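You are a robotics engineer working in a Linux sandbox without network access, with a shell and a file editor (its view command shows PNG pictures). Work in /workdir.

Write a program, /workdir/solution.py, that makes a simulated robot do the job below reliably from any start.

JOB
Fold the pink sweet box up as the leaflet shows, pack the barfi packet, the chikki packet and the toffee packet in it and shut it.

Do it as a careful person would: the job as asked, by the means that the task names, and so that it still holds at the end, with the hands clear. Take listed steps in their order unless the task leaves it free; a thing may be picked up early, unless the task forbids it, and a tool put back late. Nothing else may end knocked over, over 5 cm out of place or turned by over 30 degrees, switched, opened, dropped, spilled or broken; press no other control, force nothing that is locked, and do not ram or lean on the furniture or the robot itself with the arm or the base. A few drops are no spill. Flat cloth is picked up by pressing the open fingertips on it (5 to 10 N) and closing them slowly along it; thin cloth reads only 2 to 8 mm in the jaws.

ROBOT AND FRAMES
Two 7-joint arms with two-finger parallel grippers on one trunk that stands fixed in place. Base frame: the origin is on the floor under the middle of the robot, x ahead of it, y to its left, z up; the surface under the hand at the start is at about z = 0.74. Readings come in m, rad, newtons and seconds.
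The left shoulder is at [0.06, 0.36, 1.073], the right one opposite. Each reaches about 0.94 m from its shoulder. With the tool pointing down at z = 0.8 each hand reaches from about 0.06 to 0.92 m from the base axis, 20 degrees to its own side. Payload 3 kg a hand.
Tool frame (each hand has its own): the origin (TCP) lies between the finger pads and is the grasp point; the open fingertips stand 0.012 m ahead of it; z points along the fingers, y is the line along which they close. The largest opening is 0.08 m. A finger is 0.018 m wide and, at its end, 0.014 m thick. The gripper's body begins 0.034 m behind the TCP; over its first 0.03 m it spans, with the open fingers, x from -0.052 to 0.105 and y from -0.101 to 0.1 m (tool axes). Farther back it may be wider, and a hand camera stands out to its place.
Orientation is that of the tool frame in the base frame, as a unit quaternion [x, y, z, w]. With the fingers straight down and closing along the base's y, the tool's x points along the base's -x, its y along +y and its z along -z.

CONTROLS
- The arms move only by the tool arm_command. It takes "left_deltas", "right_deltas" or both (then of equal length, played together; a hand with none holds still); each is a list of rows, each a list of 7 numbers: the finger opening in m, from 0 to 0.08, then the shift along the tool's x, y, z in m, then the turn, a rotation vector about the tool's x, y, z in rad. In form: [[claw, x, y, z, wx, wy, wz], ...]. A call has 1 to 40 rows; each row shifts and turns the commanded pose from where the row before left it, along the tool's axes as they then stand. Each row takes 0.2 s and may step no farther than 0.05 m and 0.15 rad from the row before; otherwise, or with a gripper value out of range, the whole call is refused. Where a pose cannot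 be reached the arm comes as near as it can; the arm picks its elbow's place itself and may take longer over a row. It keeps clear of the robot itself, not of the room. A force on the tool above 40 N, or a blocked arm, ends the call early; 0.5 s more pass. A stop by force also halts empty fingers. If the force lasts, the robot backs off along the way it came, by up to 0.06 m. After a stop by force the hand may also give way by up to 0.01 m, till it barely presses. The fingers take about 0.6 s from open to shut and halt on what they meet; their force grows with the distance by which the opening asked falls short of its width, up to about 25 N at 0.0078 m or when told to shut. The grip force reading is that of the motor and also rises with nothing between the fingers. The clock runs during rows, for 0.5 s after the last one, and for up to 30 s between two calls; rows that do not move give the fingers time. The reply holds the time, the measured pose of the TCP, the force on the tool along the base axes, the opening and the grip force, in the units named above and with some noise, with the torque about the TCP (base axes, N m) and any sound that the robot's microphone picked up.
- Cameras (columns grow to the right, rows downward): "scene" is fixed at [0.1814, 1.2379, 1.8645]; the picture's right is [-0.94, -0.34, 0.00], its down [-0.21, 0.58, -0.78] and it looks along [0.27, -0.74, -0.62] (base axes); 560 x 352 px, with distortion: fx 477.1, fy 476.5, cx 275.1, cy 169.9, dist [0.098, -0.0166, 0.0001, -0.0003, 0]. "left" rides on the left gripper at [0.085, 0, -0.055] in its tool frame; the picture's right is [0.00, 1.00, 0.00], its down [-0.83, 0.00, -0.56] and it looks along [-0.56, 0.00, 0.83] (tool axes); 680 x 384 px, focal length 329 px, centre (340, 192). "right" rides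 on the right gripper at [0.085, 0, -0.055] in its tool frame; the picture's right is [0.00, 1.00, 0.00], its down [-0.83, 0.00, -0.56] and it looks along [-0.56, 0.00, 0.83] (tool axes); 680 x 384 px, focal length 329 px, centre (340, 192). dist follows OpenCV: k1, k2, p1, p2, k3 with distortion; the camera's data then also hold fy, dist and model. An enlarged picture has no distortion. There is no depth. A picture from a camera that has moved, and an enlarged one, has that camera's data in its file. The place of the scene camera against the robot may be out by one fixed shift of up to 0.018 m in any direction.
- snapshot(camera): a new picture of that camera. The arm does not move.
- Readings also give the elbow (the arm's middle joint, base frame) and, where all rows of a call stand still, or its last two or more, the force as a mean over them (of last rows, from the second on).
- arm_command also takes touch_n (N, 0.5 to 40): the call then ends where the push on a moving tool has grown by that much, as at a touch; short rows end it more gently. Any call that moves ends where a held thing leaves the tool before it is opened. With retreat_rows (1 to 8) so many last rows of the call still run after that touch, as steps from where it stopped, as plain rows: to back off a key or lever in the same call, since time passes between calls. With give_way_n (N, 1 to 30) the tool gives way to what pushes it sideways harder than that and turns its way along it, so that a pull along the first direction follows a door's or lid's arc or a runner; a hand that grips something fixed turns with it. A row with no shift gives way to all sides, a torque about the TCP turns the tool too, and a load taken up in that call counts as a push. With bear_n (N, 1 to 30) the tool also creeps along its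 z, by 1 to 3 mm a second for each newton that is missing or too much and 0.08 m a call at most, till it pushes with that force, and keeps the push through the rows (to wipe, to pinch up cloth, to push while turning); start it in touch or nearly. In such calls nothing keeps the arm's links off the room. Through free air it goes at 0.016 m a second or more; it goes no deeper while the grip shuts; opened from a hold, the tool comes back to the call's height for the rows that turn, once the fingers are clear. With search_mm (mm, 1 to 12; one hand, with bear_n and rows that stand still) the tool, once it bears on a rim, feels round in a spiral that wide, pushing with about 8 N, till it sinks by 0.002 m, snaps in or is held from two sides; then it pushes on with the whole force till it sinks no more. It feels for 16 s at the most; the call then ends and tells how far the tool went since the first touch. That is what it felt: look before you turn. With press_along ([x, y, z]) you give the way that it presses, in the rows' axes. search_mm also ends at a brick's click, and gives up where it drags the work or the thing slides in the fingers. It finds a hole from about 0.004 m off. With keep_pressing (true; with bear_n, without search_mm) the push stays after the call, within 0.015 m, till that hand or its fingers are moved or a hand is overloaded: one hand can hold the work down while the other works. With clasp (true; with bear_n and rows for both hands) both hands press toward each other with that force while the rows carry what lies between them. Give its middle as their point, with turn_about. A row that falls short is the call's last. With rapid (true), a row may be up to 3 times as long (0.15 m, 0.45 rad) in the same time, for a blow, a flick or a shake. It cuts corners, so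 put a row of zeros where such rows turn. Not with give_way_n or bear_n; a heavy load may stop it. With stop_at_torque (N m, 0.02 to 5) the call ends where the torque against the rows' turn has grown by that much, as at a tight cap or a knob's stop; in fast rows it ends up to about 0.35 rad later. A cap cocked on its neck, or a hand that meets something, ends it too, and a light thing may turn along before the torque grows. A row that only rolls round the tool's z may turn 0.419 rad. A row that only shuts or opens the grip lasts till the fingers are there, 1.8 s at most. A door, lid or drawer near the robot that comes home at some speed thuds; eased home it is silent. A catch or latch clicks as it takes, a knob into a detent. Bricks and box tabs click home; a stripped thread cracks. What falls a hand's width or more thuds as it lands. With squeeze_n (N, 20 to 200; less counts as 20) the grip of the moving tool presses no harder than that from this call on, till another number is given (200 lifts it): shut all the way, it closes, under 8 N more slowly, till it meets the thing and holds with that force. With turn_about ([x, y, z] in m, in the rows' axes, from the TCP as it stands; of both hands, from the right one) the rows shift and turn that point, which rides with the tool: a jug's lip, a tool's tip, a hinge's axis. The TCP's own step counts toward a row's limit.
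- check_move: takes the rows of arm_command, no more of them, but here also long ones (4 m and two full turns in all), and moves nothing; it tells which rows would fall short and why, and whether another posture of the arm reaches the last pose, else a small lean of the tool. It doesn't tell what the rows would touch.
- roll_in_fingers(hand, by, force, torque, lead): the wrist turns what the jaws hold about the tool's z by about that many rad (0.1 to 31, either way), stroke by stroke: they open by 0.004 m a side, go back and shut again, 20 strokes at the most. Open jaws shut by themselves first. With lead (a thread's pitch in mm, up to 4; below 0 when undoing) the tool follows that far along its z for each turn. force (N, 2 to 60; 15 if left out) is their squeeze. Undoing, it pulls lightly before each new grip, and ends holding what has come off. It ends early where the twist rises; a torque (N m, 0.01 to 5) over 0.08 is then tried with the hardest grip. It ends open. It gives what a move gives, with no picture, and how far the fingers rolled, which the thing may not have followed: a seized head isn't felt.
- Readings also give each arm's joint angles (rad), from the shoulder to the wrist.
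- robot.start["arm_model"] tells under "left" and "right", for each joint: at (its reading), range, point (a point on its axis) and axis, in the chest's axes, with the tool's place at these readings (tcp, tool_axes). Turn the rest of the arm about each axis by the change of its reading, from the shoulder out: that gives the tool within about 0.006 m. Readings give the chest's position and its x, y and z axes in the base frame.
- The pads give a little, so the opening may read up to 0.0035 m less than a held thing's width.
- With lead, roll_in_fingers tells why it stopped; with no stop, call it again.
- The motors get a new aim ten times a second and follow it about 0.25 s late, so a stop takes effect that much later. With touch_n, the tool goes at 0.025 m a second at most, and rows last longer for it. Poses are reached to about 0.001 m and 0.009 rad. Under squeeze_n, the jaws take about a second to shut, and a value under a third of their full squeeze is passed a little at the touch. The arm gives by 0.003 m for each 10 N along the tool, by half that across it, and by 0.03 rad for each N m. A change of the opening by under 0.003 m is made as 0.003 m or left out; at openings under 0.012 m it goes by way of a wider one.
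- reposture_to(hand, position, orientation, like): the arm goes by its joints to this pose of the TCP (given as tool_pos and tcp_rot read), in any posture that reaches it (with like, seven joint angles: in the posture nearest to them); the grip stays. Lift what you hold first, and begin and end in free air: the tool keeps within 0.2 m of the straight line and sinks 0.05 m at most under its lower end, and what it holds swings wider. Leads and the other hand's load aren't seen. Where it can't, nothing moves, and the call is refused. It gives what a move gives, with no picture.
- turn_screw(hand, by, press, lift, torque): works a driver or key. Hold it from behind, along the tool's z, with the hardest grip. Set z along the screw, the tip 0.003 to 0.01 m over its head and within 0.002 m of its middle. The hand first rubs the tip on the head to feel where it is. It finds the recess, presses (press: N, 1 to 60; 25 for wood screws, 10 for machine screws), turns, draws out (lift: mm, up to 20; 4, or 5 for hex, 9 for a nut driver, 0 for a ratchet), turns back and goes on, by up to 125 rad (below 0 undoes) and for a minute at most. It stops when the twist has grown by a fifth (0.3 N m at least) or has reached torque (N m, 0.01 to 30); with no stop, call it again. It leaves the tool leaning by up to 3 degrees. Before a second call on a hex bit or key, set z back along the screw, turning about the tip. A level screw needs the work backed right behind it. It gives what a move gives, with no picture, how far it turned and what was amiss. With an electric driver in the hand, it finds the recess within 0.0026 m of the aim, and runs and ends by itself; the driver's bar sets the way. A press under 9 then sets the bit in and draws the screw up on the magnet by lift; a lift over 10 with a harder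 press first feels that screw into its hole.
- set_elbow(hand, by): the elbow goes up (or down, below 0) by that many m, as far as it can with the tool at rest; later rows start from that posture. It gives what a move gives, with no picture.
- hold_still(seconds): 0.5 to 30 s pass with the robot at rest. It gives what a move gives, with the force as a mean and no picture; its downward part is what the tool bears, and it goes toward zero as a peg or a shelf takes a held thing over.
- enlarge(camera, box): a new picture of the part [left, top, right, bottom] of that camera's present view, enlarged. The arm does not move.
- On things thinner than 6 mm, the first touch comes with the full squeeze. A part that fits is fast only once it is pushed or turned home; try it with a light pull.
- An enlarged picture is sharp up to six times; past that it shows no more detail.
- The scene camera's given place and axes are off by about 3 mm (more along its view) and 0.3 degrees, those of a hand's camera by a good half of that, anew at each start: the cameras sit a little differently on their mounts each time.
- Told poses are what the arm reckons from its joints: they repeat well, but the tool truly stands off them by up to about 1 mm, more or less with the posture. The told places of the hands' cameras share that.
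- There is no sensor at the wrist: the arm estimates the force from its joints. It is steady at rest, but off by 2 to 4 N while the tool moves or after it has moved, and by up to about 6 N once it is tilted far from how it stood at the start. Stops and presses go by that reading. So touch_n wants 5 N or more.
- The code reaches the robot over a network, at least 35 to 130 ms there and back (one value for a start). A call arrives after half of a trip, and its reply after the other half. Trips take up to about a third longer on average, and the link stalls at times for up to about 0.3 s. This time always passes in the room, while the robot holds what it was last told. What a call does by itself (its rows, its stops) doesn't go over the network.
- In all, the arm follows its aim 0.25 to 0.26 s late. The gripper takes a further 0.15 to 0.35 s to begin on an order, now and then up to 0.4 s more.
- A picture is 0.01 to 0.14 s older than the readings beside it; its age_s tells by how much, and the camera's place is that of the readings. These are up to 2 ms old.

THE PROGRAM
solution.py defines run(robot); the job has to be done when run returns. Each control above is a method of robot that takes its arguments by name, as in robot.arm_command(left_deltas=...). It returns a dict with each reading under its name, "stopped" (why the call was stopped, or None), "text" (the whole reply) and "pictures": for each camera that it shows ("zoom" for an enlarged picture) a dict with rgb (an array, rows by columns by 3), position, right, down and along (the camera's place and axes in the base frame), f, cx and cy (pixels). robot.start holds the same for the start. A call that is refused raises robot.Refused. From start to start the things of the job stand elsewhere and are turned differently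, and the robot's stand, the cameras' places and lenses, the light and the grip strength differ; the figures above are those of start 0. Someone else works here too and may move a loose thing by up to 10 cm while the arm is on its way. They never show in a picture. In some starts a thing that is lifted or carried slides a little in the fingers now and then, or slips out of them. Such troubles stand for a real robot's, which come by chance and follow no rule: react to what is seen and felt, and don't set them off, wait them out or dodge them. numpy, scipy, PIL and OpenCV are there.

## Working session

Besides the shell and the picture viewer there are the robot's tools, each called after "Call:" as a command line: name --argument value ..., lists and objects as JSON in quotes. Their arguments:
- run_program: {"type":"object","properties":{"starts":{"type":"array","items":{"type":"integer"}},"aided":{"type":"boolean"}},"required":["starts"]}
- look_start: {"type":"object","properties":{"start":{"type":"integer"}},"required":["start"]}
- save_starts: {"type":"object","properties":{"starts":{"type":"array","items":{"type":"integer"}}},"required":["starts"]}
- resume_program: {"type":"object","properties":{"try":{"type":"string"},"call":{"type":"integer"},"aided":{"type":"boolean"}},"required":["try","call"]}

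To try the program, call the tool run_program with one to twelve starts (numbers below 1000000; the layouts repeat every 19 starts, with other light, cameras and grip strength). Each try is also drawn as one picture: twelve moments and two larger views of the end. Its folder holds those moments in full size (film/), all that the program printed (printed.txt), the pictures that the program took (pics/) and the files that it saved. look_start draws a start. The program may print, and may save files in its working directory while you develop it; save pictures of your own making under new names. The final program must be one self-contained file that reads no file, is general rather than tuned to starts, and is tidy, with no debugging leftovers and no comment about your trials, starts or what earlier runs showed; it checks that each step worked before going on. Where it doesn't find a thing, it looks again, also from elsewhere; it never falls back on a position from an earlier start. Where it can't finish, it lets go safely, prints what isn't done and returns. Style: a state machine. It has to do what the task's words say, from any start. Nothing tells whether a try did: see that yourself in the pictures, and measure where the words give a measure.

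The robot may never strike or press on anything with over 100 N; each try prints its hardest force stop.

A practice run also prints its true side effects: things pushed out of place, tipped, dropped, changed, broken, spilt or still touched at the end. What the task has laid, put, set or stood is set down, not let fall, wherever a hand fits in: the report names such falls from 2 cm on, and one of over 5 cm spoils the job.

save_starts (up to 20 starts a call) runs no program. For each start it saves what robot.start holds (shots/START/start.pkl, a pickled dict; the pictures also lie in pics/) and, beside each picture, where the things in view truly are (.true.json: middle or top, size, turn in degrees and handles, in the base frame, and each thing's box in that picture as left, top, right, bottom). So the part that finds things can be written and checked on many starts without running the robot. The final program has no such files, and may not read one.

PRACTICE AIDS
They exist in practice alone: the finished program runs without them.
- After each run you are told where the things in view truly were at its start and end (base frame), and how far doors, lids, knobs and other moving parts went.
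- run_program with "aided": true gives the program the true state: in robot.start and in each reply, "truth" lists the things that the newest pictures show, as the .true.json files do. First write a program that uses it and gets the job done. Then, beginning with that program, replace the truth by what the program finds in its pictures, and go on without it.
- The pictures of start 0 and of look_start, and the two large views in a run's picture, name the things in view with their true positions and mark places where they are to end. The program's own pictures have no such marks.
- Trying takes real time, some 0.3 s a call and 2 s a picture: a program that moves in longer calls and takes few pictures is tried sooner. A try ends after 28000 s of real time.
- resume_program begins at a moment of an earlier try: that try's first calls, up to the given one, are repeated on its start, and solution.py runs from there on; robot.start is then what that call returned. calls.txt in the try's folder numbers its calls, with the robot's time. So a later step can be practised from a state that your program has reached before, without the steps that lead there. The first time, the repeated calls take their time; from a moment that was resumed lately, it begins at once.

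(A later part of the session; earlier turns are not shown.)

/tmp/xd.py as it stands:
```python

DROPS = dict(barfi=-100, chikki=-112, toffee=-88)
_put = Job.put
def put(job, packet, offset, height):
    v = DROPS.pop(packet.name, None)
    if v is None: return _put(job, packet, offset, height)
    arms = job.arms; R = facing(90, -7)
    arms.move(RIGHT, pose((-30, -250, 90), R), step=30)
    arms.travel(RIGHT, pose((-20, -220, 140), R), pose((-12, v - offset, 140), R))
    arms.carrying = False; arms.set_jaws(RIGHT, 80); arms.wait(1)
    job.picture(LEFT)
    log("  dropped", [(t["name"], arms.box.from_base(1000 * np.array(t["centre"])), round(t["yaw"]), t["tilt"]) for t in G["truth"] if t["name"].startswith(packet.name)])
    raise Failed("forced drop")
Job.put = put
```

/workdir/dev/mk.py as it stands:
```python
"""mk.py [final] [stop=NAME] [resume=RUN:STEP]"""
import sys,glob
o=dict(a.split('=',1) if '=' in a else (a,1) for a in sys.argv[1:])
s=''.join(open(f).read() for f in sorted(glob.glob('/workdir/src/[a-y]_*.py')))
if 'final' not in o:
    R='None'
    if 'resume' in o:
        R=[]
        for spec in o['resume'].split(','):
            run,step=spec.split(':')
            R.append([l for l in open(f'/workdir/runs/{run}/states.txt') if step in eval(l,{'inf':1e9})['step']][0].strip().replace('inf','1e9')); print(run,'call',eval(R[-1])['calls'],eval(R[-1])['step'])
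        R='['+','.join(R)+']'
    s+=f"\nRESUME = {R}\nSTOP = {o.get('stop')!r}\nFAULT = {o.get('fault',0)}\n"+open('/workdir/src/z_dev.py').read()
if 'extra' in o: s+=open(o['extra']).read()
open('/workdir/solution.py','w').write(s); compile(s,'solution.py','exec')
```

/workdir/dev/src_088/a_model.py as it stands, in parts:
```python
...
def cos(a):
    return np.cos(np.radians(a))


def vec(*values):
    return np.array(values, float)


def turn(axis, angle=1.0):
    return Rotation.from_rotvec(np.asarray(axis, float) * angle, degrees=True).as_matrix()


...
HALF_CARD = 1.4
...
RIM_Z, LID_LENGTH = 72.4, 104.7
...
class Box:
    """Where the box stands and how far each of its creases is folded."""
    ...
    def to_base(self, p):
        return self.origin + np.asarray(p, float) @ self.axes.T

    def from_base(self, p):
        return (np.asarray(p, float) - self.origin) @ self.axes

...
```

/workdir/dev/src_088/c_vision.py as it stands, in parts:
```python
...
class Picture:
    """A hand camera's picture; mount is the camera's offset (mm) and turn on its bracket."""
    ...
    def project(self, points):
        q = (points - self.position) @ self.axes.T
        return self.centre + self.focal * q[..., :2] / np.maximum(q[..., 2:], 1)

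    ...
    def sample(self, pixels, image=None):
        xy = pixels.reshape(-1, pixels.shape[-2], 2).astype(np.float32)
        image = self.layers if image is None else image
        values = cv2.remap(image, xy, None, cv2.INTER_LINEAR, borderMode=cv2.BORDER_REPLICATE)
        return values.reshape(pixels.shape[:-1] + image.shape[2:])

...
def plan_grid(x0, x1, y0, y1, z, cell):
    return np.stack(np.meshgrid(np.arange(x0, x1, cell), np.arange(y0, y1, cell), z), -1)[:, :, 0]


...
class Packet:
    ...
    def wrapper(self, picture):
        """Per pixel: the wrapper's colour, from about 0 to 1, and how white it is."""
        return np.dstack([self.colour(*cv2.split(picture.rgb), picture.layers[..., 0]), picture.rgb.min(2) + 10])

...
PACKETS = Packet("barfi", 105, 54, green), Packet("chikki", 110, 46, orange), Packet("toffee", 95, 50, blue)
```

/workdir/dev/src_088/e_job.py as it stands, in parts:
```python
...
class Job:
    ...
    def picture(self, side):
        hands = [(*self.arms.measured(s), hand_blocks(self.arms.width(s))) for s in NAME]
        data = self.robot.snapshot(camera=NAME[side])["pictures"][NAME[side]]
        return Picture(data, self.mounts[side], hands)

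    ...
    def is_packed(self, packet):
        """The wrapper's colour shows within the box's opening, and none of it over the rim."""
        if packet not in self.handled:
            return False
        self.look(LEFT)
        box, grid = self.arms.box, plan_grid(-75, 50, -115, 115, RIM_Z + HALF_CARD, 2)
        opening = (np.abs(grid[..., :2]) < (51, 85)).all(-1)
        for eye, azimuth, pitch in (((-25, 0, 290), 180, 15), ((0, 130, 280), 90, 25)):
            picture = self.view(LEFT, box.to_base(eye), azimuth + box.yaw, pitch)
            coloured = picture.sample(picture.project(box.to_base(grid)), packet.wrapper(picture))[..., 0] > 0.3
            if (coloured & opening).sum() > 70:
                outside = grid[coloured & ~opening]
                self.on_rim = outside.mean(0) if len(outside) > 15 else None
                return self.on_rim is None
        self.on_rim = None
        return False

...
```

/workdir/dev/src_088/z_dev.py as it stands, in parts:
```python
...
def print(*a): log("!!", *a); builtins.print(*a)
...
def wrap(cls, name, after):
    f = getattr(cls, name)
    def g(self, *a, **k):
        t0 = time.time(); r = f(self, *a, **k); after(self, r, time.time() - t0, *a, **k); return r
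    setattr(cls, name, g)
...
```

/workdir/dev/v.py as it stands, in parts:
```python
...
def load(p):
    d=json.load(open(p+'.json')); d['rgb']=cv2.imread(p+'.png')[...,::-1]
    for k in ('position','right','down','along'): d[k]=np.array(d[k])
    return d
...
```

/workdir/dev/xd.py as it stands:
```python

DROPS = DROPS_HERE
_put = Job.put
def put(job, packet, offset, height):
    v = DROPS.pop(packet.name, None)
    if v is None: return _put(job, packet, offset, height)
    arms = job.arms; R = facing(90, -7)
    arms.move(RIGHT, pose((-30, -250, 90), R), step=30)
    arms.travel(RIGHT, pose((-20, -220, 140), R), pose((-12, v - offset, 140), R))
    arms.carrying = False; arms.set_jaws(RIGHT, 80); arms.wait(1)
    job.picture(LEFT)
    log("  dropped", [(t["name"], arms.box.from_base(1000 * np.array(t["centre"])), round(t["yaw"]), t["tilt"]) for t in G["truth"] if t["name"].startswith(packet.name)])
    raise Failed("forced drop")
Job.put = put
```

View /workdir/pics/088_start314_pack.png

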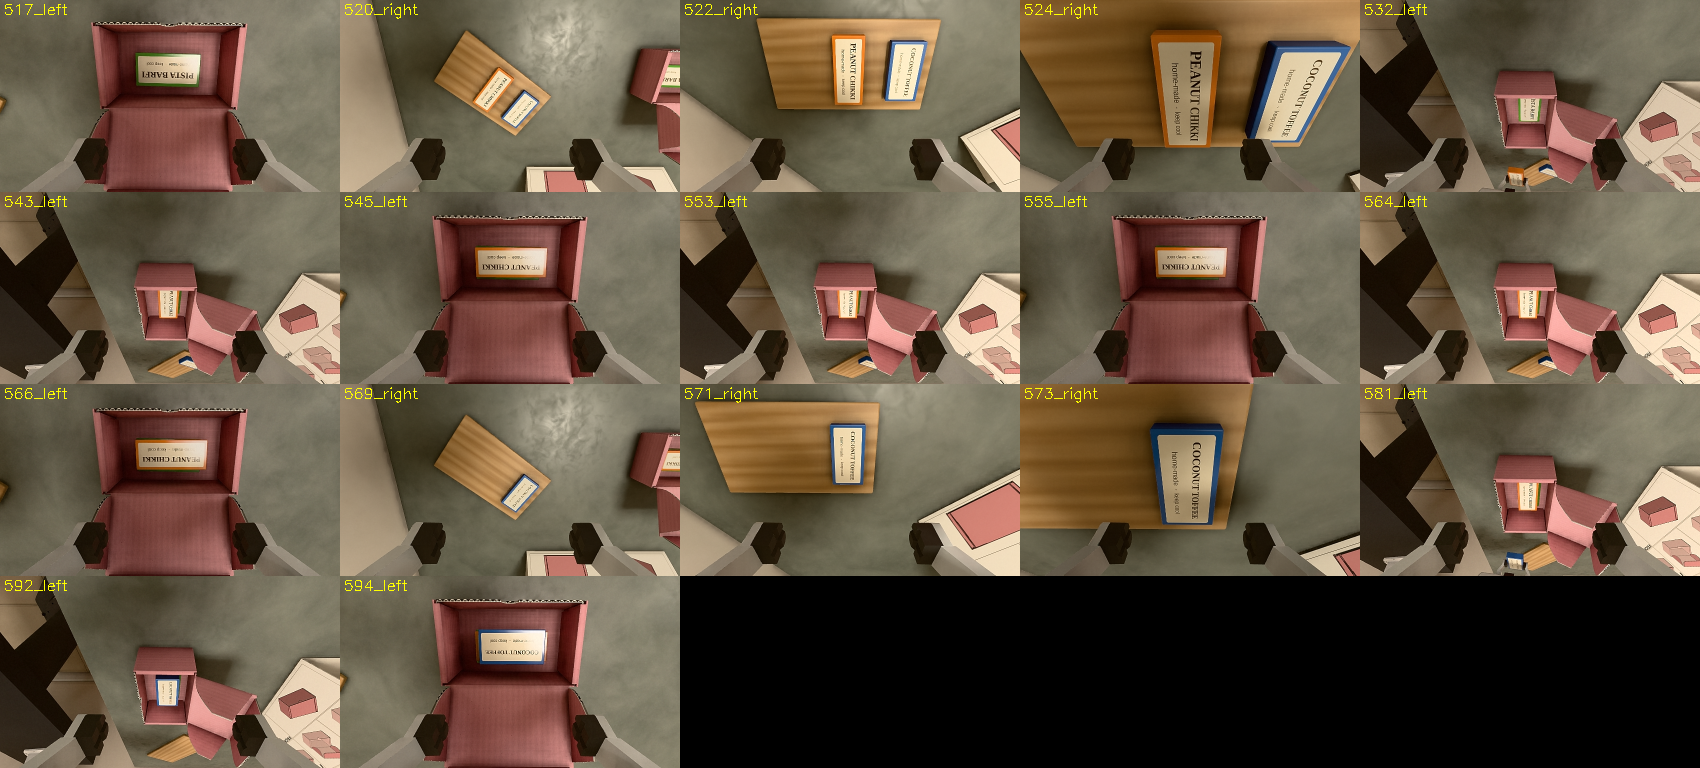

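View /workdir/pics/088_start319_pack.png

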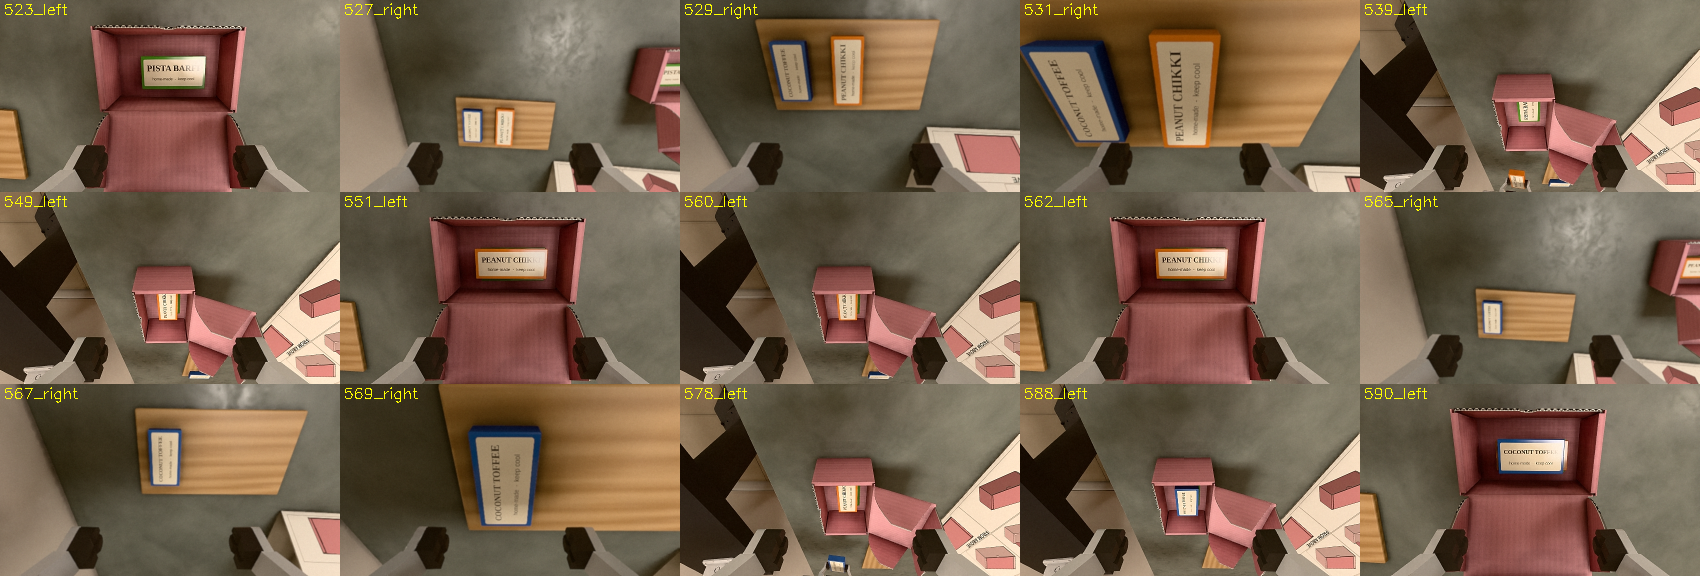

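```bash
cd /workdir; sed -n 1,90p src/c_vision.py; grep -n "class Packet" -A75 src/c_vision.py; grep -n "def plan_grid" -A8 src/c_vision.py
```

```text
# ---------------------------------------------------------------- vision

class Picture:
    """A hand camera's picture; mount is the camera's offset (mm) and turn on its bracket."""

    def __init__(self, data, mount=np.zeros(6), hands=()):
        self.rgb = cv2.GaussianBlur(data["rgb"].astype(np.float32), (0, 0), 0.7)
        self.size = vec(*self.rgb.shape[1::-1])
        self.focal, self.centre = data["f"], vec(data["cx"], data["cy"]) - 0.5
        self.told = (1000 * np.array(data["position"]),
                     np.array([data["right"], data["down"], data["along"]]))
        self.hands = hands
        self.remount(mount)
        r, g, b = cv2.split(self.rgb)
        light, magenta = r + g + b + 30, np.minimum(r + b - 2 * g, r - g)
        overexposed = np.clip((r - 240) / 14, 0, 1)
        pink = np.clip(((1 + overexposed) * magenta / light - 0.025) / 0.04, 0, 1)
        self.layers = np.dstack([light, magenta, pink])

    def remount(self, mount):
        position, axes = self.told
        self.position, self.axes = position + mount[:3] @ axes, turn(mount[3:]) @ axes

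    def project(self, points):
        q = (points - self.position) @ self.axes.T
        return self.centre + self.focal * q[..., :2] / np.maximum(q[..., 2:], 1)

    def shows(self, points, margin=4):
        """Which points lie within the picture and are not hidden by a hand."""
        pixels = self.project(points)
        seen = ((pixels > margin) & (pixels < self.size - margin)).all(-1)
        for tcp, R, blocks in self.hands:
            start = (self.position - tcp) @ R
            rays = (points - self.position) @ R + 1e-9
            for block in blocks:
                a, b = (block[:, 0] - start) / rays, (block[:, 1] - start) / rays
                enter, leave = np.minimum(a, b).max(-1), np.maximum(a, b).min(-1)
                seen &= ~((enter < leave) & (enter > 0) & (enter < 1))
        return seen

    def sample(self, pixels, image=None):
        xy = pixels.reshape(-1, pixels.shape[-2], 2).astype(np.float32)
        image = self.layers if image is None else image
        values = cv2.remap(image, xy, None, cv2.INTER_LINEAR, borderMode=cv2.BORDER_REPLICATE)
        return values.reshape(pixels.shape[:-1] + image.shape[2:])

    def card_edges(self, pixels, normals, reach):
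        """Along each normal: how far off the clearest edge of pink card is, and how clear."""
        steps = np.arange(-reach - 2.5, reach + 2.6, 0.5)
        light, magenta, pink = np.moveaxis(
            self.sample(pixels[:, None] + normals[:, None] * steps[:, None]), -1, 0)
        inside, outside = slice(2, -6), slice(6, -2)
        total = light[:, inside] + light[:, outside]
        hue = (magenta[:, inside] - magenta[:, outside]) / total / 0.025
        shade = np.abs(light[:, inside] - light[:, outside]) / total / 0.12
        return best_peaks(np.maximum(hue, shade) * pink[:, :-8], steps[4:-4], reach)


def best_peaks(response, steps, reach):
    """In each row the place and height of the best peak, near ones being preferred."""
    before, middle, after = response[:, :-2], response[:, 1:-1], response[:, 2:]
    worth = np.tanh(middle) * (1 - 0.4 * np.abs(steps[1:-1]) / reach)
    worth[(middle < before) | (middle < after)] = 0
    best = np.arange(len(worth)), worth.argmax(1)
    bend = np.maximum(2 * middle[best] - before[best] - after[best], 1e-6)
    fine = np.clip((after[best] - before[best]) / bend / 2, -0.5, 0.5)
    return steps[1:-1][best[1]] + fine / 2, np.minimum(middle[best], 1) * (worth[best] > 0)


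def least_squares_step(pixels_at, x, normals, offsets, weights, prior, spread):
    """One Gauss-Newton step that moves outline pixels along their normals onto found edges."""
    here = pixels_at(x)
    J = np.array([((pixels_at(x + 0.01 * e) - here) * normals).sum(1) / 0.01
                  for e in np.eye(len(x))]).T
    A = (J.T * weights) @ J + np.diag(spread ** -2.0)
    return x + np.linalg.solve(A, (J.T * weights) @ offsets + (prior - x) / spread ** 2)


class Card:
    """Points on the outlines and faces of the panels, to compare a box with a picture."""

    GRID_ZERO = vec(130, 250)

    def __init__(self):
        edges, faces = [], []
        self.masks = np.zeros((len(PANELS), 500, 430), np.uint8)
        for i, (_, point, axis, outline) in enumerate(PANELS.values()):
            corners = np.array(outline, float)
            cv2.fillPoly(self.masks[i], [np.round(corners + self.GRID_ZERO).astype(np.int32)], 1)
291:class Packet:
292-    """A flat packet with a coloured wrapper; a place is its top's middle and its yaw."""
293-
294-    THICK, LABEL = 16.0, vec(0.93, 0.816, 0)
295-
296-    def __init__(self, name, length, width, colour):
297-        self.name, self.length, self.width, self.colour = name, length, width, colour
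298-
299-    def wrapper(self, picture):
300-        """Per pixel: the wrapper's colour, from about 0 to 1, and how white it is."""
301-        return np.dstack([self.colour(*cv2.split(picture.rgb), picture.layers[..., 0]), picture.rgb.min(2) + 10])
302-
303-    def guess(self, picture, middle, reach):
304-        """The place round this middle where a rim of the packet's size and colour lies."""
305-        x, y, z = middle
306-        grid = plan_grid(x - reach, x + reach, y - reach, y + reach, z, 2)
307-        colour, light = np.moveaxis(picture.sample(picture.project(grid), self.wrapper(picture)), -1, 0)
308-        shown = picture.shows(grid)
309-        colour = np.float32(np.clip(colour, 0, 1) * shown)
310-        label = np.float32(np.clip(2 * light / np.median(light) - 2, 0, 1) * shown)
311-        offsets, best = plan_grid(-76, 77, -76, 77, 0, 2), (-np.inf, None)
312-        for yaw in range(0, 180, 5):
313-            beyond = (np.abs(offsets @ turn(Z, yaw))[..., :2] - (self.length / 2, self.width / 2)).max(-1)
314-            rim, around, inside = (np.float32(m) / m.sum() for m in (
315-                (beyond > -6) & (beyond < 2), (beyond > 8) & (beyond < 16), beyond < -6))
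316-            coloured = cv2.filter2D(colour, -1, rim - around, borderType=cv2.BORDER_CONSTANT)
317-            labelled = cv2.filter2D(label, -1, inside - around, borderType=cv2.BORDER_CONSTANT)
318-            score = coloured * (1 + np.maximum(labelled, 0))
319-            if score.max() > best[0]:
320-                best = score.max(), vec(*grid.reshape(-1, 3)[score.argmax()], yaw)
321-        return best[1]
322-
323-    def outline(self, place, picture):
324-        """Points of the silhouette and the label's border, their outward ways, which are which."""
325-        eye = (picture.position - place[:3]) @ turn(Z, place[3])
326-        points, outward = [], []
327-        half = vec(self.length / 2, self.width / 2, 0)
328-        for out, along in ((U, V), (-U, V), (V, U), (-V, U)):
329-            low = -self.THICK * Z * ((eye - out * half) @ out > 0)
330-            for k in np.linspace(-0.8, 0.8, round(half @ along / 3)):
331-                p = (out + k * along) * half
332-                points += [p + low, p * self.LABEL]
333-                outward += [out, out]
334-        return np.array(points), np.array(outward), np.arange(len(points)) % 2 == 1
335-
336-    def fit(self, picture, place):
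337-        """The place fitted to the picture's edges, and the share of the outline found."""
338-        def world(x, local):
339-            return x[:3] + local @ turn(Z, x[3]).T
340-
341-        image, x = self.wrapper(picture), place
342-        face = picture.project(world(x, plan_grid(-35, 36, -14, 15, 0, 7)))
343-        label_up = np.median(picture.sample(face, image)[..., 0]) < 0.15
344-        for reach in (16, 12, 9, 6, 4, 3, 2):
345-            points, outward, on_label = (a[::1 if label_up else 2] for a in self.outline(x, picture))
346-            pixels, along = (picture.project(world(x, points + d)) for d in (0, np.cross(Z, outward)))
347-            normals = (along - pixels)[:, ::-1] * (-1, 1)
348-            normals /= np.linalg.norm(normals, axis=1, keepdims=True) + 1e-9
349-            steps = np.arange(-reach - 1, reach + 1.1, 0.5)
350-            colour, light = np.moveaxis(
351-                picture.sample(pixels[:, None] + normals[:, None] * steps[:, None], image), -1, 0)
352-            darker = (light[:, :-2] - light[:, 2:]) / light.max(1, keepdims=True) / 0.12
353-            rim = np.clip(3 * np.roll(colour, -4, 1)[:, 1:-1] + 0.5, 0, 1)
354-            paler = (colour[:, :-2] - colour[:, 2:]) / 0.15 * np.clip(3 * colour[:, :-2] + 0.5, 0, 1)
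355-            offsets, clear = best_peaks(np.where(on_label[:, None], darker * rim, paler), steps[1:-1], reach)
356-            shown = picture.shows(world(x, points))
357-            weights = shown * np.where(on_label, 1, 0.1) * clear ** 2 / (1 + (3 * offsets / reach) ** 2)
358-            x = least_squares_step(lambda y: picture.project(world(y, points)), x, normals, offsets,
359-                                   weights, place, vec(15, 15, 15, 8))
360-        return x, ((clear > 0.3) & shown).mean()
361-
362-    def spot(self, picture, middle, reach):
363-        return self.fit(picture, self.guess(picture, middle, reach))
364-
365-
366-def green(r, g, b, light):
262:def plan_grid(x0, x1, y0, y1, z, cell):
263-    return np.stack(np.meshgrid(np.arange(x0, x1, cell), np.arange(y0, y1, cell), z), -1)[:, :, 0]
264-
265-
266-def pink_middle(picture, z):
267-    """The middle of the largest pink patch on the table, or None."""
268-    grid = plan_grid(200, 1000, -500, 700, z, 4)
269-    pink = (picture.sample(picture.project(grid))[..., 2] > 0.7) & picture.shows(grid)
270-    count, labels, stats, _ = cv2.connectedComponentsWithStats(pink.astype(np.uint8))
```

```bash
cd /workdir; grep -l "on_rim\|sweep" dev/*.py | head; cat dev/x_drag.py | head -30; cat dev/drop.sh; ls runs | grep -E "^0(6[4-9]|7[01])" | tr '\n' ' '
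```

```text
dev/final_063.py
dev/final_069.py
dev/final_072.py
dev/final_081.py
dev/final_088.py

_drag = drag_packet
def drag_packet(arms, top, R, shift):
    log("  drag", top, shift); _drag(arms, top, R, shift)
_bd = Arms.bear_down
def _bd2(a, side, n, rounds=3):
    R = a.aimed(side)[1]
    log("  before", a.where(side), "F", a.force(side) @ R, "M", 100 * a.torque(side) @ R, "y", R[:, 1]); _bd(a, side, n, rounds)
    log("  after ", a.where(side), "F", a.force(side) @ R, "M", 100 * a.torque(side) @ R)
Arms.bear_down = _bd2
_mv = Arms.move
def _mv2(a, side, *p, **o):
    if o.get("touch_n") == 6 and o.get("step") == 2:
        R = a.aimed(side)[1]; log("  free  ", a.where(side), "F", a.force(side) @ R, "M", 100 * a.torque(side) @ R)
    return _mv(a, side, *p, **o)
Arms.move = _mv2
#!/bin/bash
# drop.sh RESUME "dict"
sed "s/DROPS_HERE/$2/" /workdir/dev/xd.py > /tmp/xd.py; python3 /workdir/dev/mk.py "resume=$1" extra=/tmp/xd.py "stop=tuck the flap in"
064_start101 064_start102 065_start101 066_start101 067_start110 067_start111 067_start112 067_start113 067_start114 067_start115 068_start113 069_start113 069_start116 069_start117 069_start118 069_start132 069_start139 070_start113 071_start113 071_start14 071_start3 071_start8 
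```

```bash
cd /workdir; sed -n 366,380p src/c_vision.py; cat dev/xd.py; cat > dev/q10.py <<'E'
import sys,glob,json,pickle,cv2,numpy as np
exec(''.join(open(f'/workdir/src/{f}.py').read() for f in ('a_model','b_arms','c_vision')))
def views():
    for d in sorted(glob.glob('/workdir/runs/0[5-9]*')):
        F=sorted(glob.glob(d+'/pics/*_left.json'),key=lambda f:int(f.split('/')[-1].split('_')[0]))
        for f in F:
            if f.endswith('.true.json'): continue
            j=json.load(open(f))
            if 'position' not in j: continue
            p,a=j['position'],j['along']
            if abs(p[2]-1.03)<0.006 and abs(a[2]+cos(15))<0.004 and a[0]>0.2:
                yield f[:-5],j
if __name__=='__main__':
    out=[]
    for f,j in views():
        rgb=cv2.imread(f+'.png')[...,::-1]
        pic=Picture(dict(j,rgb=rgb))
        yaw=np.degrees(np.arctan2(j['along'][1],j['along'][0]))
        o=pic.position-turn(Z,yaw)@vec(-25,0,290)
        box=Box(o,yaw); grid=plan_grid(-75,50,-115,115,RIM_Z+HALF_CARD,2)
        px=pic.project(box.to_base(grid))
        out.append((f,[pic.sample(px,p.wrapper(pic))[...,0] for p in PACKETS],pic.sample(px,pic.rgb)))
    pickle.dump(out,open('/tmp/tops.pkl','wb')); print(len(out))
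    opening=(np.abs(grid[...,:2])<(51,85)).all(-1)
    R=[]
    for f,C,_ in out:
        for p,c in zip(PACKETS,C):
            m=c>0.3
            if (m&opening).sum()>70: R.append(((m&~opening).sum(),(m&opening).sum(),p.name,f[14:]))
    R.sort(reverse=True)
    for r in R[:45]: print(*r)
E
python3 dev/q10.py
```

```text
def green(r, g, b, light):
    return 7 * np.minimum(g - r, g - b) / light - 0.1


def orange(r, g, b, light):
    """Deeper in colour than wood, or, where it shines, of a hue between wood and pink."""
    deep = 4 * np.min([r - b, 3 * (r - g), 4 * (g - b)], 0) - light
    return np.maximum(deep, 14 * np.minimum(r - 2 * g + b, g - b - 0.3 * (r - g))) / light


def blue(r, g, b, light):
    return 7 * np.minimum(b - r, b - g) / light


PACKETS = Packet("barfi", 105, 54, green), Packet("chikki", 110, 46, orange), Packet("toffee", 95, 50, blue)

DROPS = DROPS_HERE
_put = Job.put
def put(job, packet, offset, height):
    v = DROPS.pop(packet.name, None)
    if v is None: return _put(job, packet, offset, height)
    arms = job.arms; R = facing(90, -7)
    arms.move(RIGHT, pose((-30, -250, 90), R), step=30)
    arms.travel(RIGHT, pose((-20, -220, 140), R), pose((-12, v - offset, 140), R))
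    arms.carrying = False; arms.set_jaws(RIGHT, 80); arms.wait(1)
    job.picture(LEFT)
    log("  dropped", [(t["name"], arms.box.from_base(1000 * np.array(t["centre"])), round(t["yaw"]), t["tilt"]) for t in G["truth"] if t["name"].startswith(packet.name)])
    raise Failed("forced drop")
Job.put = put
242
19 242 chikki 088_start314/pics/566_left
16 241 chikki 088_start319/pics/562_left
15 261 chikki 088_start319/pics/551_left
13 287 chikki 069_start117/pics/552_left
13 286 chikki 088_start317/pics/555_left
11 122 chikki 063_start109/pics/596_left
10 236 chikki 088_start314/pics/545_left
10 214 chikki 067_start111/pics/540_left
8 234 chikki 063_start107/pics/534_left
7 265 chikki 088_start310/pics/548_left
7 248 chikki 063_start108/pics/543_left
6 230 chikki 088_start314/pics/555_left
5 242 chikki 069_start132/pics/544_left
4 288 chikki 063_start102/pics/513_left
4 241 chikki 063_start103/pics/516_left
4 185 chikki 063_start109/pics/530_left
3 296 chikki 064_start102/pics/514_left
3 244 chikki 067_start112/pics/626_left
3 223 chikki 077_start35/pics/529_left
2 411 chikki 063_start109/pics/558_left
2 396 chikki 063_start109/pics/568_left
2 243 chikki 069_start132/pics/523_left
2 236 chikki 073_start216/pics/550_left
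2 234 chikki 078_start35/pics/587_left
2 205 chikki 088_start321/pics/530_left
2 193 chikki 072_start201/pics/541_left
1 238 chikki 088_start315/pics/565_left
1 235 chikki 080_start35/pics/583_left
1 225 chikki 073_start212/pics/511_left
1 219 chikki 072_start205/pics/539_left
1 204 chikki 072_start208/pics/516_left
1 195 chikki 067_start114/pics/629_left
1 176 chikki 074_start210/pics/674_left
1 170 chikki 072_start202/pics/517_left
0 255 toffee 062_start48/pics/536_left
0 255 chikki 081_start305/pics/568_left
0 247 chikki 088_start316/pics/606_left
0 243 chikki 073_start217/pics/521_left
0 241 chikki 073_start216/pics/572_left
0 235 toffee 088_start320/pics/581_left
0 235 chikki 069_start118/pics/525_left
0 230 chikki 081_start304/pics/519_left
0 229 chikki 088_start312/pics/579_left
0 227 toffee 081_start301/pics/567_left
0 226 chikki 081_start302/pics/576_left
```

```bash
cd /workdir; grep -H "dropped" runs/*/log.txt | cut -c1-200; cat > dev/q11.py <<'E'
import pickle,cv2,numpy as np,sys
out=pickle.load(open('/tmp/tops.pkl','rb'))
T=[]
for key in sys.argv[1:]:
    for f,C,rgb in out:
        if f.endswith(key):
            im=np.uint8(rgb[...,::-1]); im2=im.copy()
            for c,col in zip(C,((0,255,0),(0,255,255),(255,0,0))): im2[c>0.3]=col
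            r=cv2.resize(np.hstack([im,im2]),None,fx=3,fy=3,interpolation=cv2.INTER_NEAREST)
            cv2.putText(r,key[4:],(3,14),0,0.5,(255,255,255),1); T.append(r)
T+=[np.zeros_like(T[0])]*(-len(T)%4)
cv2.imwrite('/workdir/pics/m.png',np.vstack([np.hstack(T[i:i+4]) for i in range(0,len(T),4)]))
E
python3 dev/q11.py 088_start314/pics/566_left 088_start319/pics/562_left 069_start117/pics/552_left 088_start317/pics/555_left 063_start109/pics/596_left 067_start111/pics/540_left 063_start107/pics/534_left 088_start310/pics/548_left
```

```text
runs/054_start29/log.txt:  dropped [('barfi packet', array([ -12.1, -162.5,    8. ]), -88, 0)]
runs/054_start29/log.txt:  dropped []
runs/055_start29/log.txt:  dropped [('barfi packet', array([ -46. , -173.7,    8. ]), 62, 180)]
runs/055_start29/log.txt:  dropped [('chikki packet', array([ -24.3, -197.5,    8. ]), 82, 180)]
runs/055_start29/log.txt:  dropped [('toffee packet', array([-11.1, -71.8,  71. ]), -91, 38)]
```

View /workdir/pics/m.png

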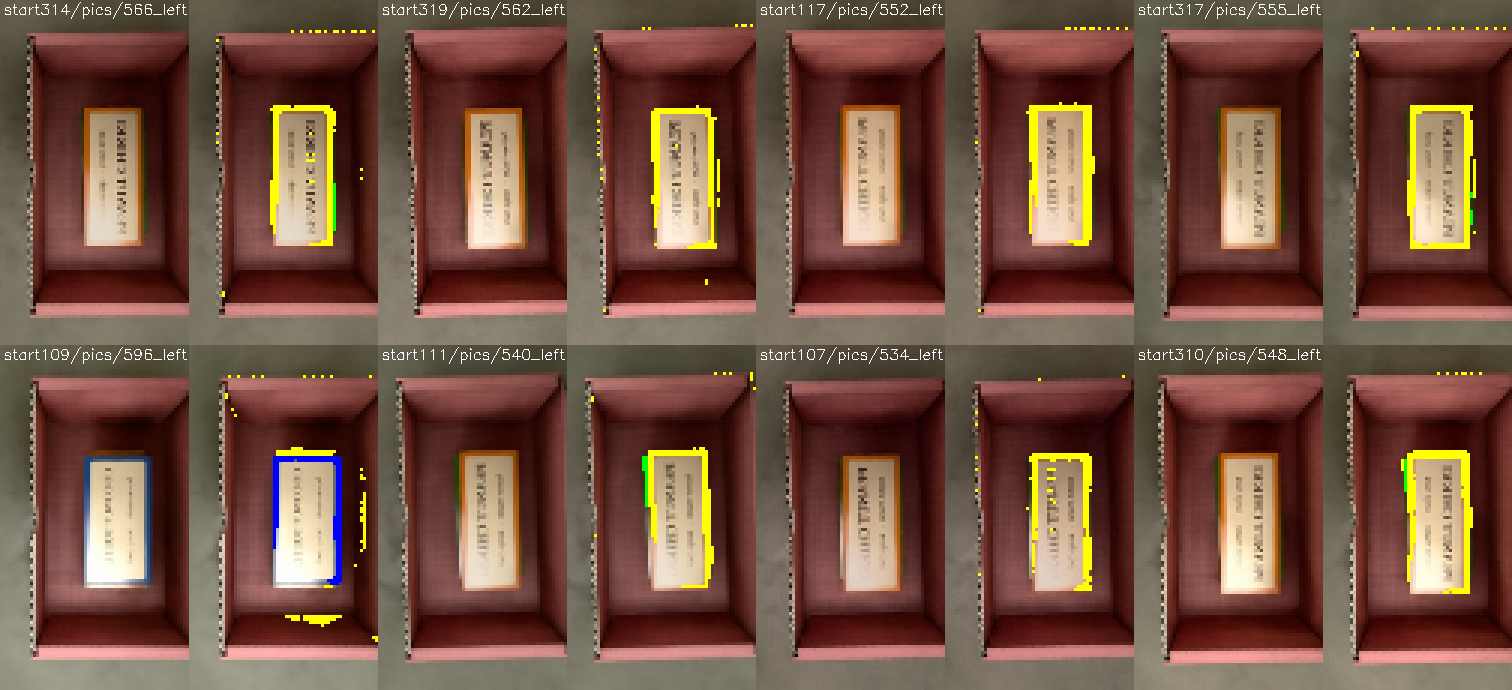

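```bash
cd /workdir; cat > dev/q12.py <<'E'
import pickle,cv2,numpy as np
exec(''.join(open(f'/workdir/src/{f}.py').read() for f in ('a_model','b_arms','c_vision')))
out=pickle.load(open('/tmp/tops.pkl','rb'))
grid=plan_grid(-75,50,-115,115,0,2); opening=(np.abs(grid[...,:2])<(51,85)).all(-1)
def variants(c):
    m=np.uint8(c>0.3)
    return dict(raw=m>0, open2=cv2.morphologyEx(m,cv2.MORPH_OPEN,np.ones((2,2),np.uint8))>0, blur=cv2.blur(np.clip(c,0,1),(2,2))>0.4, blur3=cv2.blur(np.clip(c,0,1),(3,3))>0.3)
print('outside counts, largest')
for k in ('raw','open2','blur','blur3'):
    R=sorted([(int((variants(c)[k]&~opening).sum()),p.name[0],f[14:].replace('/pics','').replace('start','')) for f,C,_ in out for p,c in zip(PACKETS,C)],reverse=True)
    print(k,R[:7])
print('chikki inside count with the barfi on top or an empty box')
for k in ('raw','open2','blur','blur3'):
    A=[];B=[]
    for f,C,_ in out:
        n=[int(((c>0.3)&opening).sum()) for c in C]; v=int((variants(C[1])[k]&opening).sum()); t=f[14:].replace('/pics','').replace('start','')
        if n[2]<30 and (n[0]>150 or n[1]<100): A.append((v,t))
        elif n[2]<30: B.append((v,t))
    print(k,'absent',sorted(A,reverse=True)[:5],'present',sorted(B)[:4])
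E
python3 dev/q12.py; grep -n "055_start29\|054_start29" <(python3 -c "
import pickle
for f,_,_ in pickle.load(open('/tmp/tops.pkl','rb')): print(f)"); cat runs/055_start29/log.txt | cut -c1-150 | tail -40
```

```text
outside counts, largest
raw [(19, 'c', '088_314/566_left'), (16, 'c', '088_319/562_left'), (15, 'c', '088_319/551_left'), (15, 'c', '081_305/540_left'), (13, 'c', '088_317/555_left'), (13, 'c', '088_310/520_left'), (13, 'c', '069_117/552_left')]
open2 [(0, 't', '088_321/558_left'), (0, 't', '088_321/530_left'), (0, 't', '088_321/502_left'), (0, 't', '088_320/581_left'), (0, 't', '088_320/553_left'), (0, 't', '088_320/525_left'), (0, 't', '088_319/590_left')]
blur [(0, 't', '088_321/558_left'), (0, 't', '088_321/530_left'), (0, 't', '088_321/502_left'), (0, 't', '088_320/581_left'), (0, 't', '088_320/553_left'), (0, 't', '088_320/525_left'), (0, 't', '088_319/590_left')]
blur3 [(0, 't', '088_321/558_left'), (0, 't', '088_321/530_left'), (0, 't', '088_321/502_left'), (0, 't', '088_320/581_left'), (0, 't', '088_320/553_left'), (0, 't', '088_320/525_left'), (0, 't', '088_319/590_left')]
chikki inside count with the barfi on top or an empty box
raw absent [(46, '063_103/488_left'), (38, '088_319/523_left'), (36, '081_305/540_left'), (34, '063_102/485_left'), (33, '088_314/517_left')] present [(160, '088_313/553_left'), (161, '074_210/573_left'), (167, '074_210/596_left'), (169, '072_209/513_left')]
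open2 absent [(0, '088_321/502_left'), (0, '088_320/525_left'), (0, '088_319/523_left'), (0, '088_318/522_left'), (0, '088_317/527_left')] present [(118, '088_313/553_left'), (123, '063_109/530_left'), (131, '074_210/596_left'), (136, '072_202/517_left')]
blur absent [(8, '088_310/520_left'), (8, '064_102/485_left'), (6, '063_108/515_left'), (5, '081_305/540_left'), (4, '080_35/500_left')] present [(73, '063_109/530_left'), (138, '088_313/553_left'), (153, '072_207/511_left'), (153, '074_210/573_left')]
blur3 absent [(9, '064_102/485_left'), (6, '088_310/520_left'), (1, '077_35/499_left'), (1, '063_103/488_left'), (0, '088_321/502_left')] present [(131, '063_109/530_left'), (188, '088_313/553_left'), (191, '074_210/573_left'), (198, '063_106/524_left')]
  look#506l 0.86 at [527.2 246.6] -0.2 true[-0.2 -1.6] 0.2 B=89 L=-63 T=73/70 
  look#515l 0.95 at [526.2 246.3] -0.6 true[-0.8 -1.3] 0.3 B=89 L=-63 T=73/70 
== pack the chikki packet #517 t=822
  look#523r 0.84 at [526.4 245.1] -0.5 true[-1.1 -0.4] -0.1 B=89 L=-62 
  look#531r 0.78 at [558.4 164.2] -0.6 true[-0.5 -0.6] 0.1 B=89 L=-62 lw=94/90 
  fit#540 chikki 1.00 [ 600.5 -280.6  762.6  142.4] (array([ 2.5,  0.4, -3.4]), np.float64(0.4), 0)
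  fit#542 chikki 0.98 [ 601.4 -281.8  761.7  142.3] (array([ 3.4, -0.8, -4.3]), np.float64(0.3), 0)
  fit#544 chikki 0.99 [ 601.6 -282.5  762.2  142.3] (array([ 3.6, -1.5, -3.8]), np.float64(0.3), 0)
  dropped [('chikki packet', array([ -24.3, -197.5,    8. ]), 82, 180)]
!! pack the chikki packet: forced drop
  look#562l 0.89 at [558.1 165.6] -0.6 true[-0.7 -2. ] 0.1 B=89 L=-62 T=75/70 
  fit#569 chikki 0.98 [535.2 -35.1 762.   82.1] (array([ 3.2, -2.1,  6. ]), np.float64(0.1), 180)
  fit#571 chikki 1.00 [534.5 -32.7 759.5  81.4] (array([2.5, 0.3, 3.5]), np.float64(-0.6), 180)
  look#577r 0.76 at [557.4 163.7] -0.3 true[ 0.3 -0.1] -0.0 B=89 L=-62 lw=93/90 
  look#585r 0.78 at [527.8 244.7] -0.9 true[-0.5 -0.6] 0.1 B=89 L=-61 lw=95/90 
!! pack the chikki packet: the chikki packet does not lie in the open
  look#595l 0.87 at [526.9 246.6] -0.3 true[-0.5 -1.7] -0.0 B=89 L=-60 
  fit#602 chikki 0.96 [534.9 -34.6 761.1  81.9] (array([ 2.9, -1.6,  5.1]), np.float64(-0.1), 180)
  fit#604 chikki 1.00 [534.  -32.5 759.3  81.6] (array([2. , 0.5, 3.3]), np.float64(-0.4), 180)
  fit#606 chikki 1.00 [533.7 -33.5 755.8  81.9] (array([ 1.7, -0.5, -0.2]), np.float64(-0.1), 180)
  look#614l 0.92 at [526.8 245.8] -0.4 true[-0.5 -1. ] 0.1 B=89 L=-61 
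  look#623l 0.87 at [526.9 246.3] -0.3 true[-0.6 -1.5] -0.1 B=89 L=-60/-63 rw=93/90 
== pack the toffee packet #625 t=985
  look#631r 0.72 at [526.1 245.3] -0.2 true[ 0.2 -0.6] -0.3 B=89 L=-61 
  look#639r 0.79 at [556.  164.7] -0.7 true[-0.9 -1. ] 0.0 B=89 L=-60 lw=95/90 
  fit#648 toffee 1.00 [ 653.2 -212.6  761.   142.3] (array([ 3.2,  1.4, -5. ]), np.float64(0.3), 0)
  fit#650 toffee 1.00 [ 652.6 -213.9  763.2  142.2] (array([ 2.6,  0.1, -2.8]), np.float64(0.2), 0)
  fit#652 toffee 1.00 [ 652.9 -214.7  762.7  142.3] (array([ 2.9, -0.7, -3.3]), np.float64(0.3), 0)
  dropped [('toffee packet', array([-11.1, -71.8,  71. ]), -91, 38)]
!! pack the toffee packet: forced drop
  look#670l 0.83 at [556.2 164.8] -0.7 true[-1.1 -2.2] 0.0 B=89 L=-60 
   >> #674 right hand out of reach, approached as far as the arm can: row 13 (row 13: the arm would meet the other arm; short by 0.005 m and 0.0 rad)
   >> #676 right hand out of reach, approached as far as the arm can: row 3 (row 3: the arm would meet the other arm; short by 0.008 m and 0.0 rad)
  look#678l 0.80 at [555.9 164.9] -0.8 true[-0.7 -2.4] 0.1 B=89 L=-60 rw=93/90 
   >> #684 right hand out of reach, approached as far as the arm can: row 2 (row 2: the arm would meet the other arm; short by 0.018 m and 0.0 rad)
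   >> #685 left hand out of reach, approached as far as the arm can: row 2 (row 2: the arm would meet the other arm; short by 0.011 m and 0.087 rad)
   >> #686 left hand out of reach, approached as far as the arm can: row 1 (row 1: the arm would meet the other arm; short by 0.012 m and 0.0 rad)
   >> #687 left hand out of reach, approached as far as the arm can: row 1 (row 1: the arm would meet the other arm; short by 0.015 m and 0.122 rad)
  look#688l 0.81 at [556.9 164.1] -0.6 true[-1.7 -1.5] -0.2 B=89 L=-63 rw=93/90 
!! The box is packed and shut.
```

```bash
cd /workdir; cat >> dev/q12.py <<'E'
print('---- barfi / toffee on top: smallest inside counts')
for k in ('raw','open2','blur','blur3'):
    G=[];T=[]
    for f,C,_ in out:
        n=[int(((c>0.3)&opening).sum()) for c in C]; t=f[14:].replace('/pics','').replace('start','')
        if n[2]>60: T.append((int((variants(C[2])[k]&opening).sum()),t))
        elif n[0]>60 and n[1]<100: G.append((int((variants(C[0])[k]&opening).sum()),t))
    print(k,len(G),sorted(G)[:4],len(T),sorted(T)[:4])
E
python3 dev/q12.py | sed -n '/----/,$p'; ls runs/0{69,71,77,80}*/states.txt; grep -c . runs/069_start117/states.txt; grep -E "^==" runs/069_start117/log.txt | tail -7
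```

```text
---- barfi / toffee on top: smallest inside counts
raw 83 [(94, '063_107/504_left'), (105, '069_117/524_left'), (114, '073_212/483_left'), (115, '063_102/485_left')] 64 [(148, '063_107/562_left'), (153, '061_49/550_left'), (154, '088_314/594_left'), (157, '063_102/541_left')]
open2 83 [(37, '063_107/504_left'), (52, '069_117/524_left'), (58, '063_102/485_left'), (64, '080_35/522_left')] 64 [(122, '061_49/550_left'), (123, '063_102/541_left'), (126, '063_107/562_left'), (128, '067_111/568_left')]
blur 83 [(108, '073_212/483_left'), (112, '063_107/504_left'), (112, '064_102/485_left'), (114, '063_107/480_left')] 64 [(176, '073_212/539_left'), (178, '063_107/562_left'), (179, '081_305/596_left'), (180, '063_102/541_left')]
blur3 83 [(135, '063_107/504_left'), (142, '073_212/483_left'), (142, '077_35/499_left'), (144, '080_35/500_left')] 64 [(228, '063_100/538_left'), (241, '063_107/562_left'), (244, '081_305/596_left'), (246, '067_111/568_left')]
runs/069_start113/states.txt
runs/069_start116/states.txt
runs/069_start117/states.txt
runs/069_start118/states.txt
runs/069_start132/states.txt
runs/069_start139/states.txt
runs/071_start113/states.txt
runs/071_start14/states.txt
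runs/071_start3/states.txt
runs/071_start8/states.txt
runs/077_start35/states.txt
runs/080_start35/states.txt
21
== fold the flap #425 t=689
== pack the barfi packet #441 t=719
== pack the chikki packet #473 t=774
== pack the toffee packet #500 t=818
== tuck the flap in #527 t=862
== press the lid shut #554 t=914
== end #563 t=936
```

```bash
cd /workdir; python3 - <<'P'
f='src/e_job.py'; s=open(f).read()
old='''            coloured = picture.sample(picture.project(box.to_base(grid)), packet.wrapper(picture))[..., 0] > 0.3
'''
new='''            colour = picture.sample(picture.project(box.to_base(grid)), packet.wrapper(picture))[..., 0]
            coloured = cv2.blur(np.clip(colour, 0, 1), (3, 3)) > 0.3  # evens out fringes along the card's edges
'''
assert s.count(old)==1; open(f,'w').write(s.replace(old,new))
P
cat >> dev/xd.py <<'E'
wrap(Job, "is_packed", lambda job, r, dt, packet: log("  is_packed", packet.name, r, job.on_rim, [(job.arms.box.from_base(1000 * np.array(t["centre"])), t["tilt"]) for t in G["truth"] if t["name"].startswith(packet.name)]))
E
bash dev/drop.sh "069_start117:pack the chikki" "dict(chikki=-76, toffee=-80)"
```

```text
069_start117 call 473 pack the chikki packet
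```

Call:
resume_program --try "069_start117" --call 473 --aided true

```text
start 117: the program ran to its end; ended at 924 s after 81 calls; force stops 0; side effects: gb toffee was dropped, not set down; chikki packet was let fall 5 cm into its place; toffee packet was let fall 6 cm into its place; picture: runs/089_start117/film.png
truly, at the start (base frame, m): pink sweet box middle [0.527, 0.127, 0.741], turned -86.0 degrees; barfi packet middle [0.584, -0.203, 0.758], turned -175.0 degrees; pink sweet box inside top [0.531, 0.128, 0.743], turned -86.0 degrees; chikki packet middle [0.592, -0.287, 0.758], turned -175.0 degrees; toffee packet middle [0.599, -0.372, 0.758], turned -175.0 degrees; pink sweet box left back ear middle [0.608, 0.247, 0.741], turned to 0.0 degrees (shut 90.0, open 0.0); pink sweet box back wall middle [0.617, 0.133, 0.741], turned to -0.0 degrees (shut 90.0, open 0.0); pink sweet box left lid wing middle [0.697, 0.247, 0.741], turned to 0.0 degrees (shut 90.0, open 0.0); pink sweet box lid middle [0.704, 0.139, 0.741], turned to -0.0 degrees (shut 90.0, open 0.0); pink sweet box left outer wall middle [0.519, 0.256, 0.741], turned to -0.0 degrees (shut 90.0, open 0.0); sweets board middle [0.592, -0.287, 0.745], turned -175.0 degrees; pink sweet box left wall top middle [0.516, 0.295, 0.741], turned to 0.0 degrees (shut 90.0, open 0.0); pink sweet box tuck flap middle [0.788, 0.145, 0.741], turned to -0.0 degrees (shut 90.0, open 0.0); pink sweet box right back ear middle [0.622, 0.019, 0.741], turned to 0.0 degrees (shut 90.0, open 0.0); pink sweet box right lid wing middle [0.711, 0.031, 0.741], turned to 0.0 degrees (shut 90.0, open 0.0); pink sweet box left inner wall middle [0.514, 0.333, 0.741], turned to 0.0 degrees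 (shut 90.0, open 0.0)
truly, at the end (base frame, m): pink sweet box middle [0.554, 0.164, 0.741], turned -90.0 degrees; barfi packet middle [0.561, 0.168, 0.751], turned 90.0 degrees; pink sweet box inside top [0.558, 0.164, 0.743], turned -90.0 degrees; chikki packet middle [0.551, 0.144, 0.767], turned 90.0 degrees; toffee packet middle [0.542, 0.127, 0.783], turned 90.0 degrees; pink sweet box left lid wing middle [0.645, 0.246, 0.858], turned to 90.9 degrees (shut 90.0, open 0.0); pink sweet box right lid wing middle [0.646, 0.083, 0.858], turned to 90.3 degrees (shut 90.0, open 0.0); pink sweet box left wall top middle [0.554, 0.254, 0.813], turned to 89.3 degrees (shut 90.0, open 0.0); pink sweet box right wall top middle [0.555, 0.074, 0.813], turned to 89.9 degrees (shut 90.0, open 0.0); pink sweet box left outer wall middle [0.554, 0.258, 0.777], turned to 89.6 degrees (shut 90.0, open 0.0); pink sweet box right outer wall middle [0.555, 0.071, 0.777], turned to 89.6 degrees (shut 90.0, open 0.0); pink sweet box left inner wall middle [0.554, 0.25, 0.778], turned to 90.1 degrees (shut 90.0, open 0.0); pink sweet box right inner wall middle [0.555, 0.078, 0.778], turned to 89.5 degrees (shut 90.0, open 0.0); pink sweet box left back ear middle [0.584, 0.254, 0.776], turned to 89.5 degrees (shut 90.0, open 0.0); pink sweet box left front ear middle [0.523, 0.254, 0.776], turned to 89.5 degrees (shut 90.0, open 0.0); pink sweet box right front ear middle [0.525, 0.074, 0.776], turned to 89.5 degrees (shut 90.0, open 0.0)
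truly, parts that move: pink sweet box left back ear turns from 90 (shut) to 0 (open) degrees: 0 at the start, -33.3 to 146.2 on the way, 89.5 at the end; pink sweet box back wall turns from 90 (shut) to 0 (open) degrees: -0 at the start, -0 to 149.7 on the way, 89 at the end; pink sweet box left lid wing turns from 90 (shut) to 0 (open) degrees: 0 at the start, -1.3 to 154.6 on the way, 90.9 at the end; pink sweet box lid turns from 90 (shut) to 0 (open) degrees: -0 at the start, -107.3 to 9.1 on the way, -63.7 at the end; pink sweet box left outer wall turns from 90 (shut) to 0 (open) degrees: -0 at the start, -0 to 90.4 on the way, 89.6 at the end; pink sweet box left wall top turns from 90 (shut) to 0 (open) degrees: 0 at the start, 0 to 99.3 on the way, 89.3 at the end; pink sweet box tuck flap turns from 90 (shut) to 0 (open) degrees: -0 at the start, -1.2 to 129.7 on the way, 69.7 at the end; pink sweet box right back ear turns from 90 (shut) to 0 (open) degrees: 0 at the start, -33.3 to 146.8 on the way, 89.5 at the end
pack the chikki packet: forced drop
pack the toffee packet: forced drop
The box is packed and shut.
```

```bash
cd /workdir; cp dev/final_088.py solution.py; grep -v "look#\|fit#" $(ls -d runs/*_start117 | tail -1)/log.txt | cut -c1-170
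```

```text
== pack the chikki packet #473 t=775
  is_packed chikki False None []
  dropped [('chikki packet', array([ -1.7, -63.7,  63.5]), 90, 44)]
!! pack the chikki packet: forced drop
  is_packed chikki False [   2.3 -105.1   73.8] [(array([ -1.7, -63.6,  63.5]), 44)]
  is_packed chikki True None [(array([ -2.6, -21.5,  27.5]), 0)]
== pack the toffee packet #511 t=848
  is_packed toffee False None [(array([  43.2, -536.6,   18.5]), 0)]
  dropped [('toffee packet', array([-11.7, -64.5,  68.5]), 89, 34)]
!! pack the toffee packet: forced drop
  is_packed toffee False [  -7.4 -104.9   73.8] [(array([-11.7, -64.7,  68.5]), 34)]
  is_packed toffee True None [(array([-12.5, -37.7,  43.5]), 0)]
!! The box is packed and shut.
```

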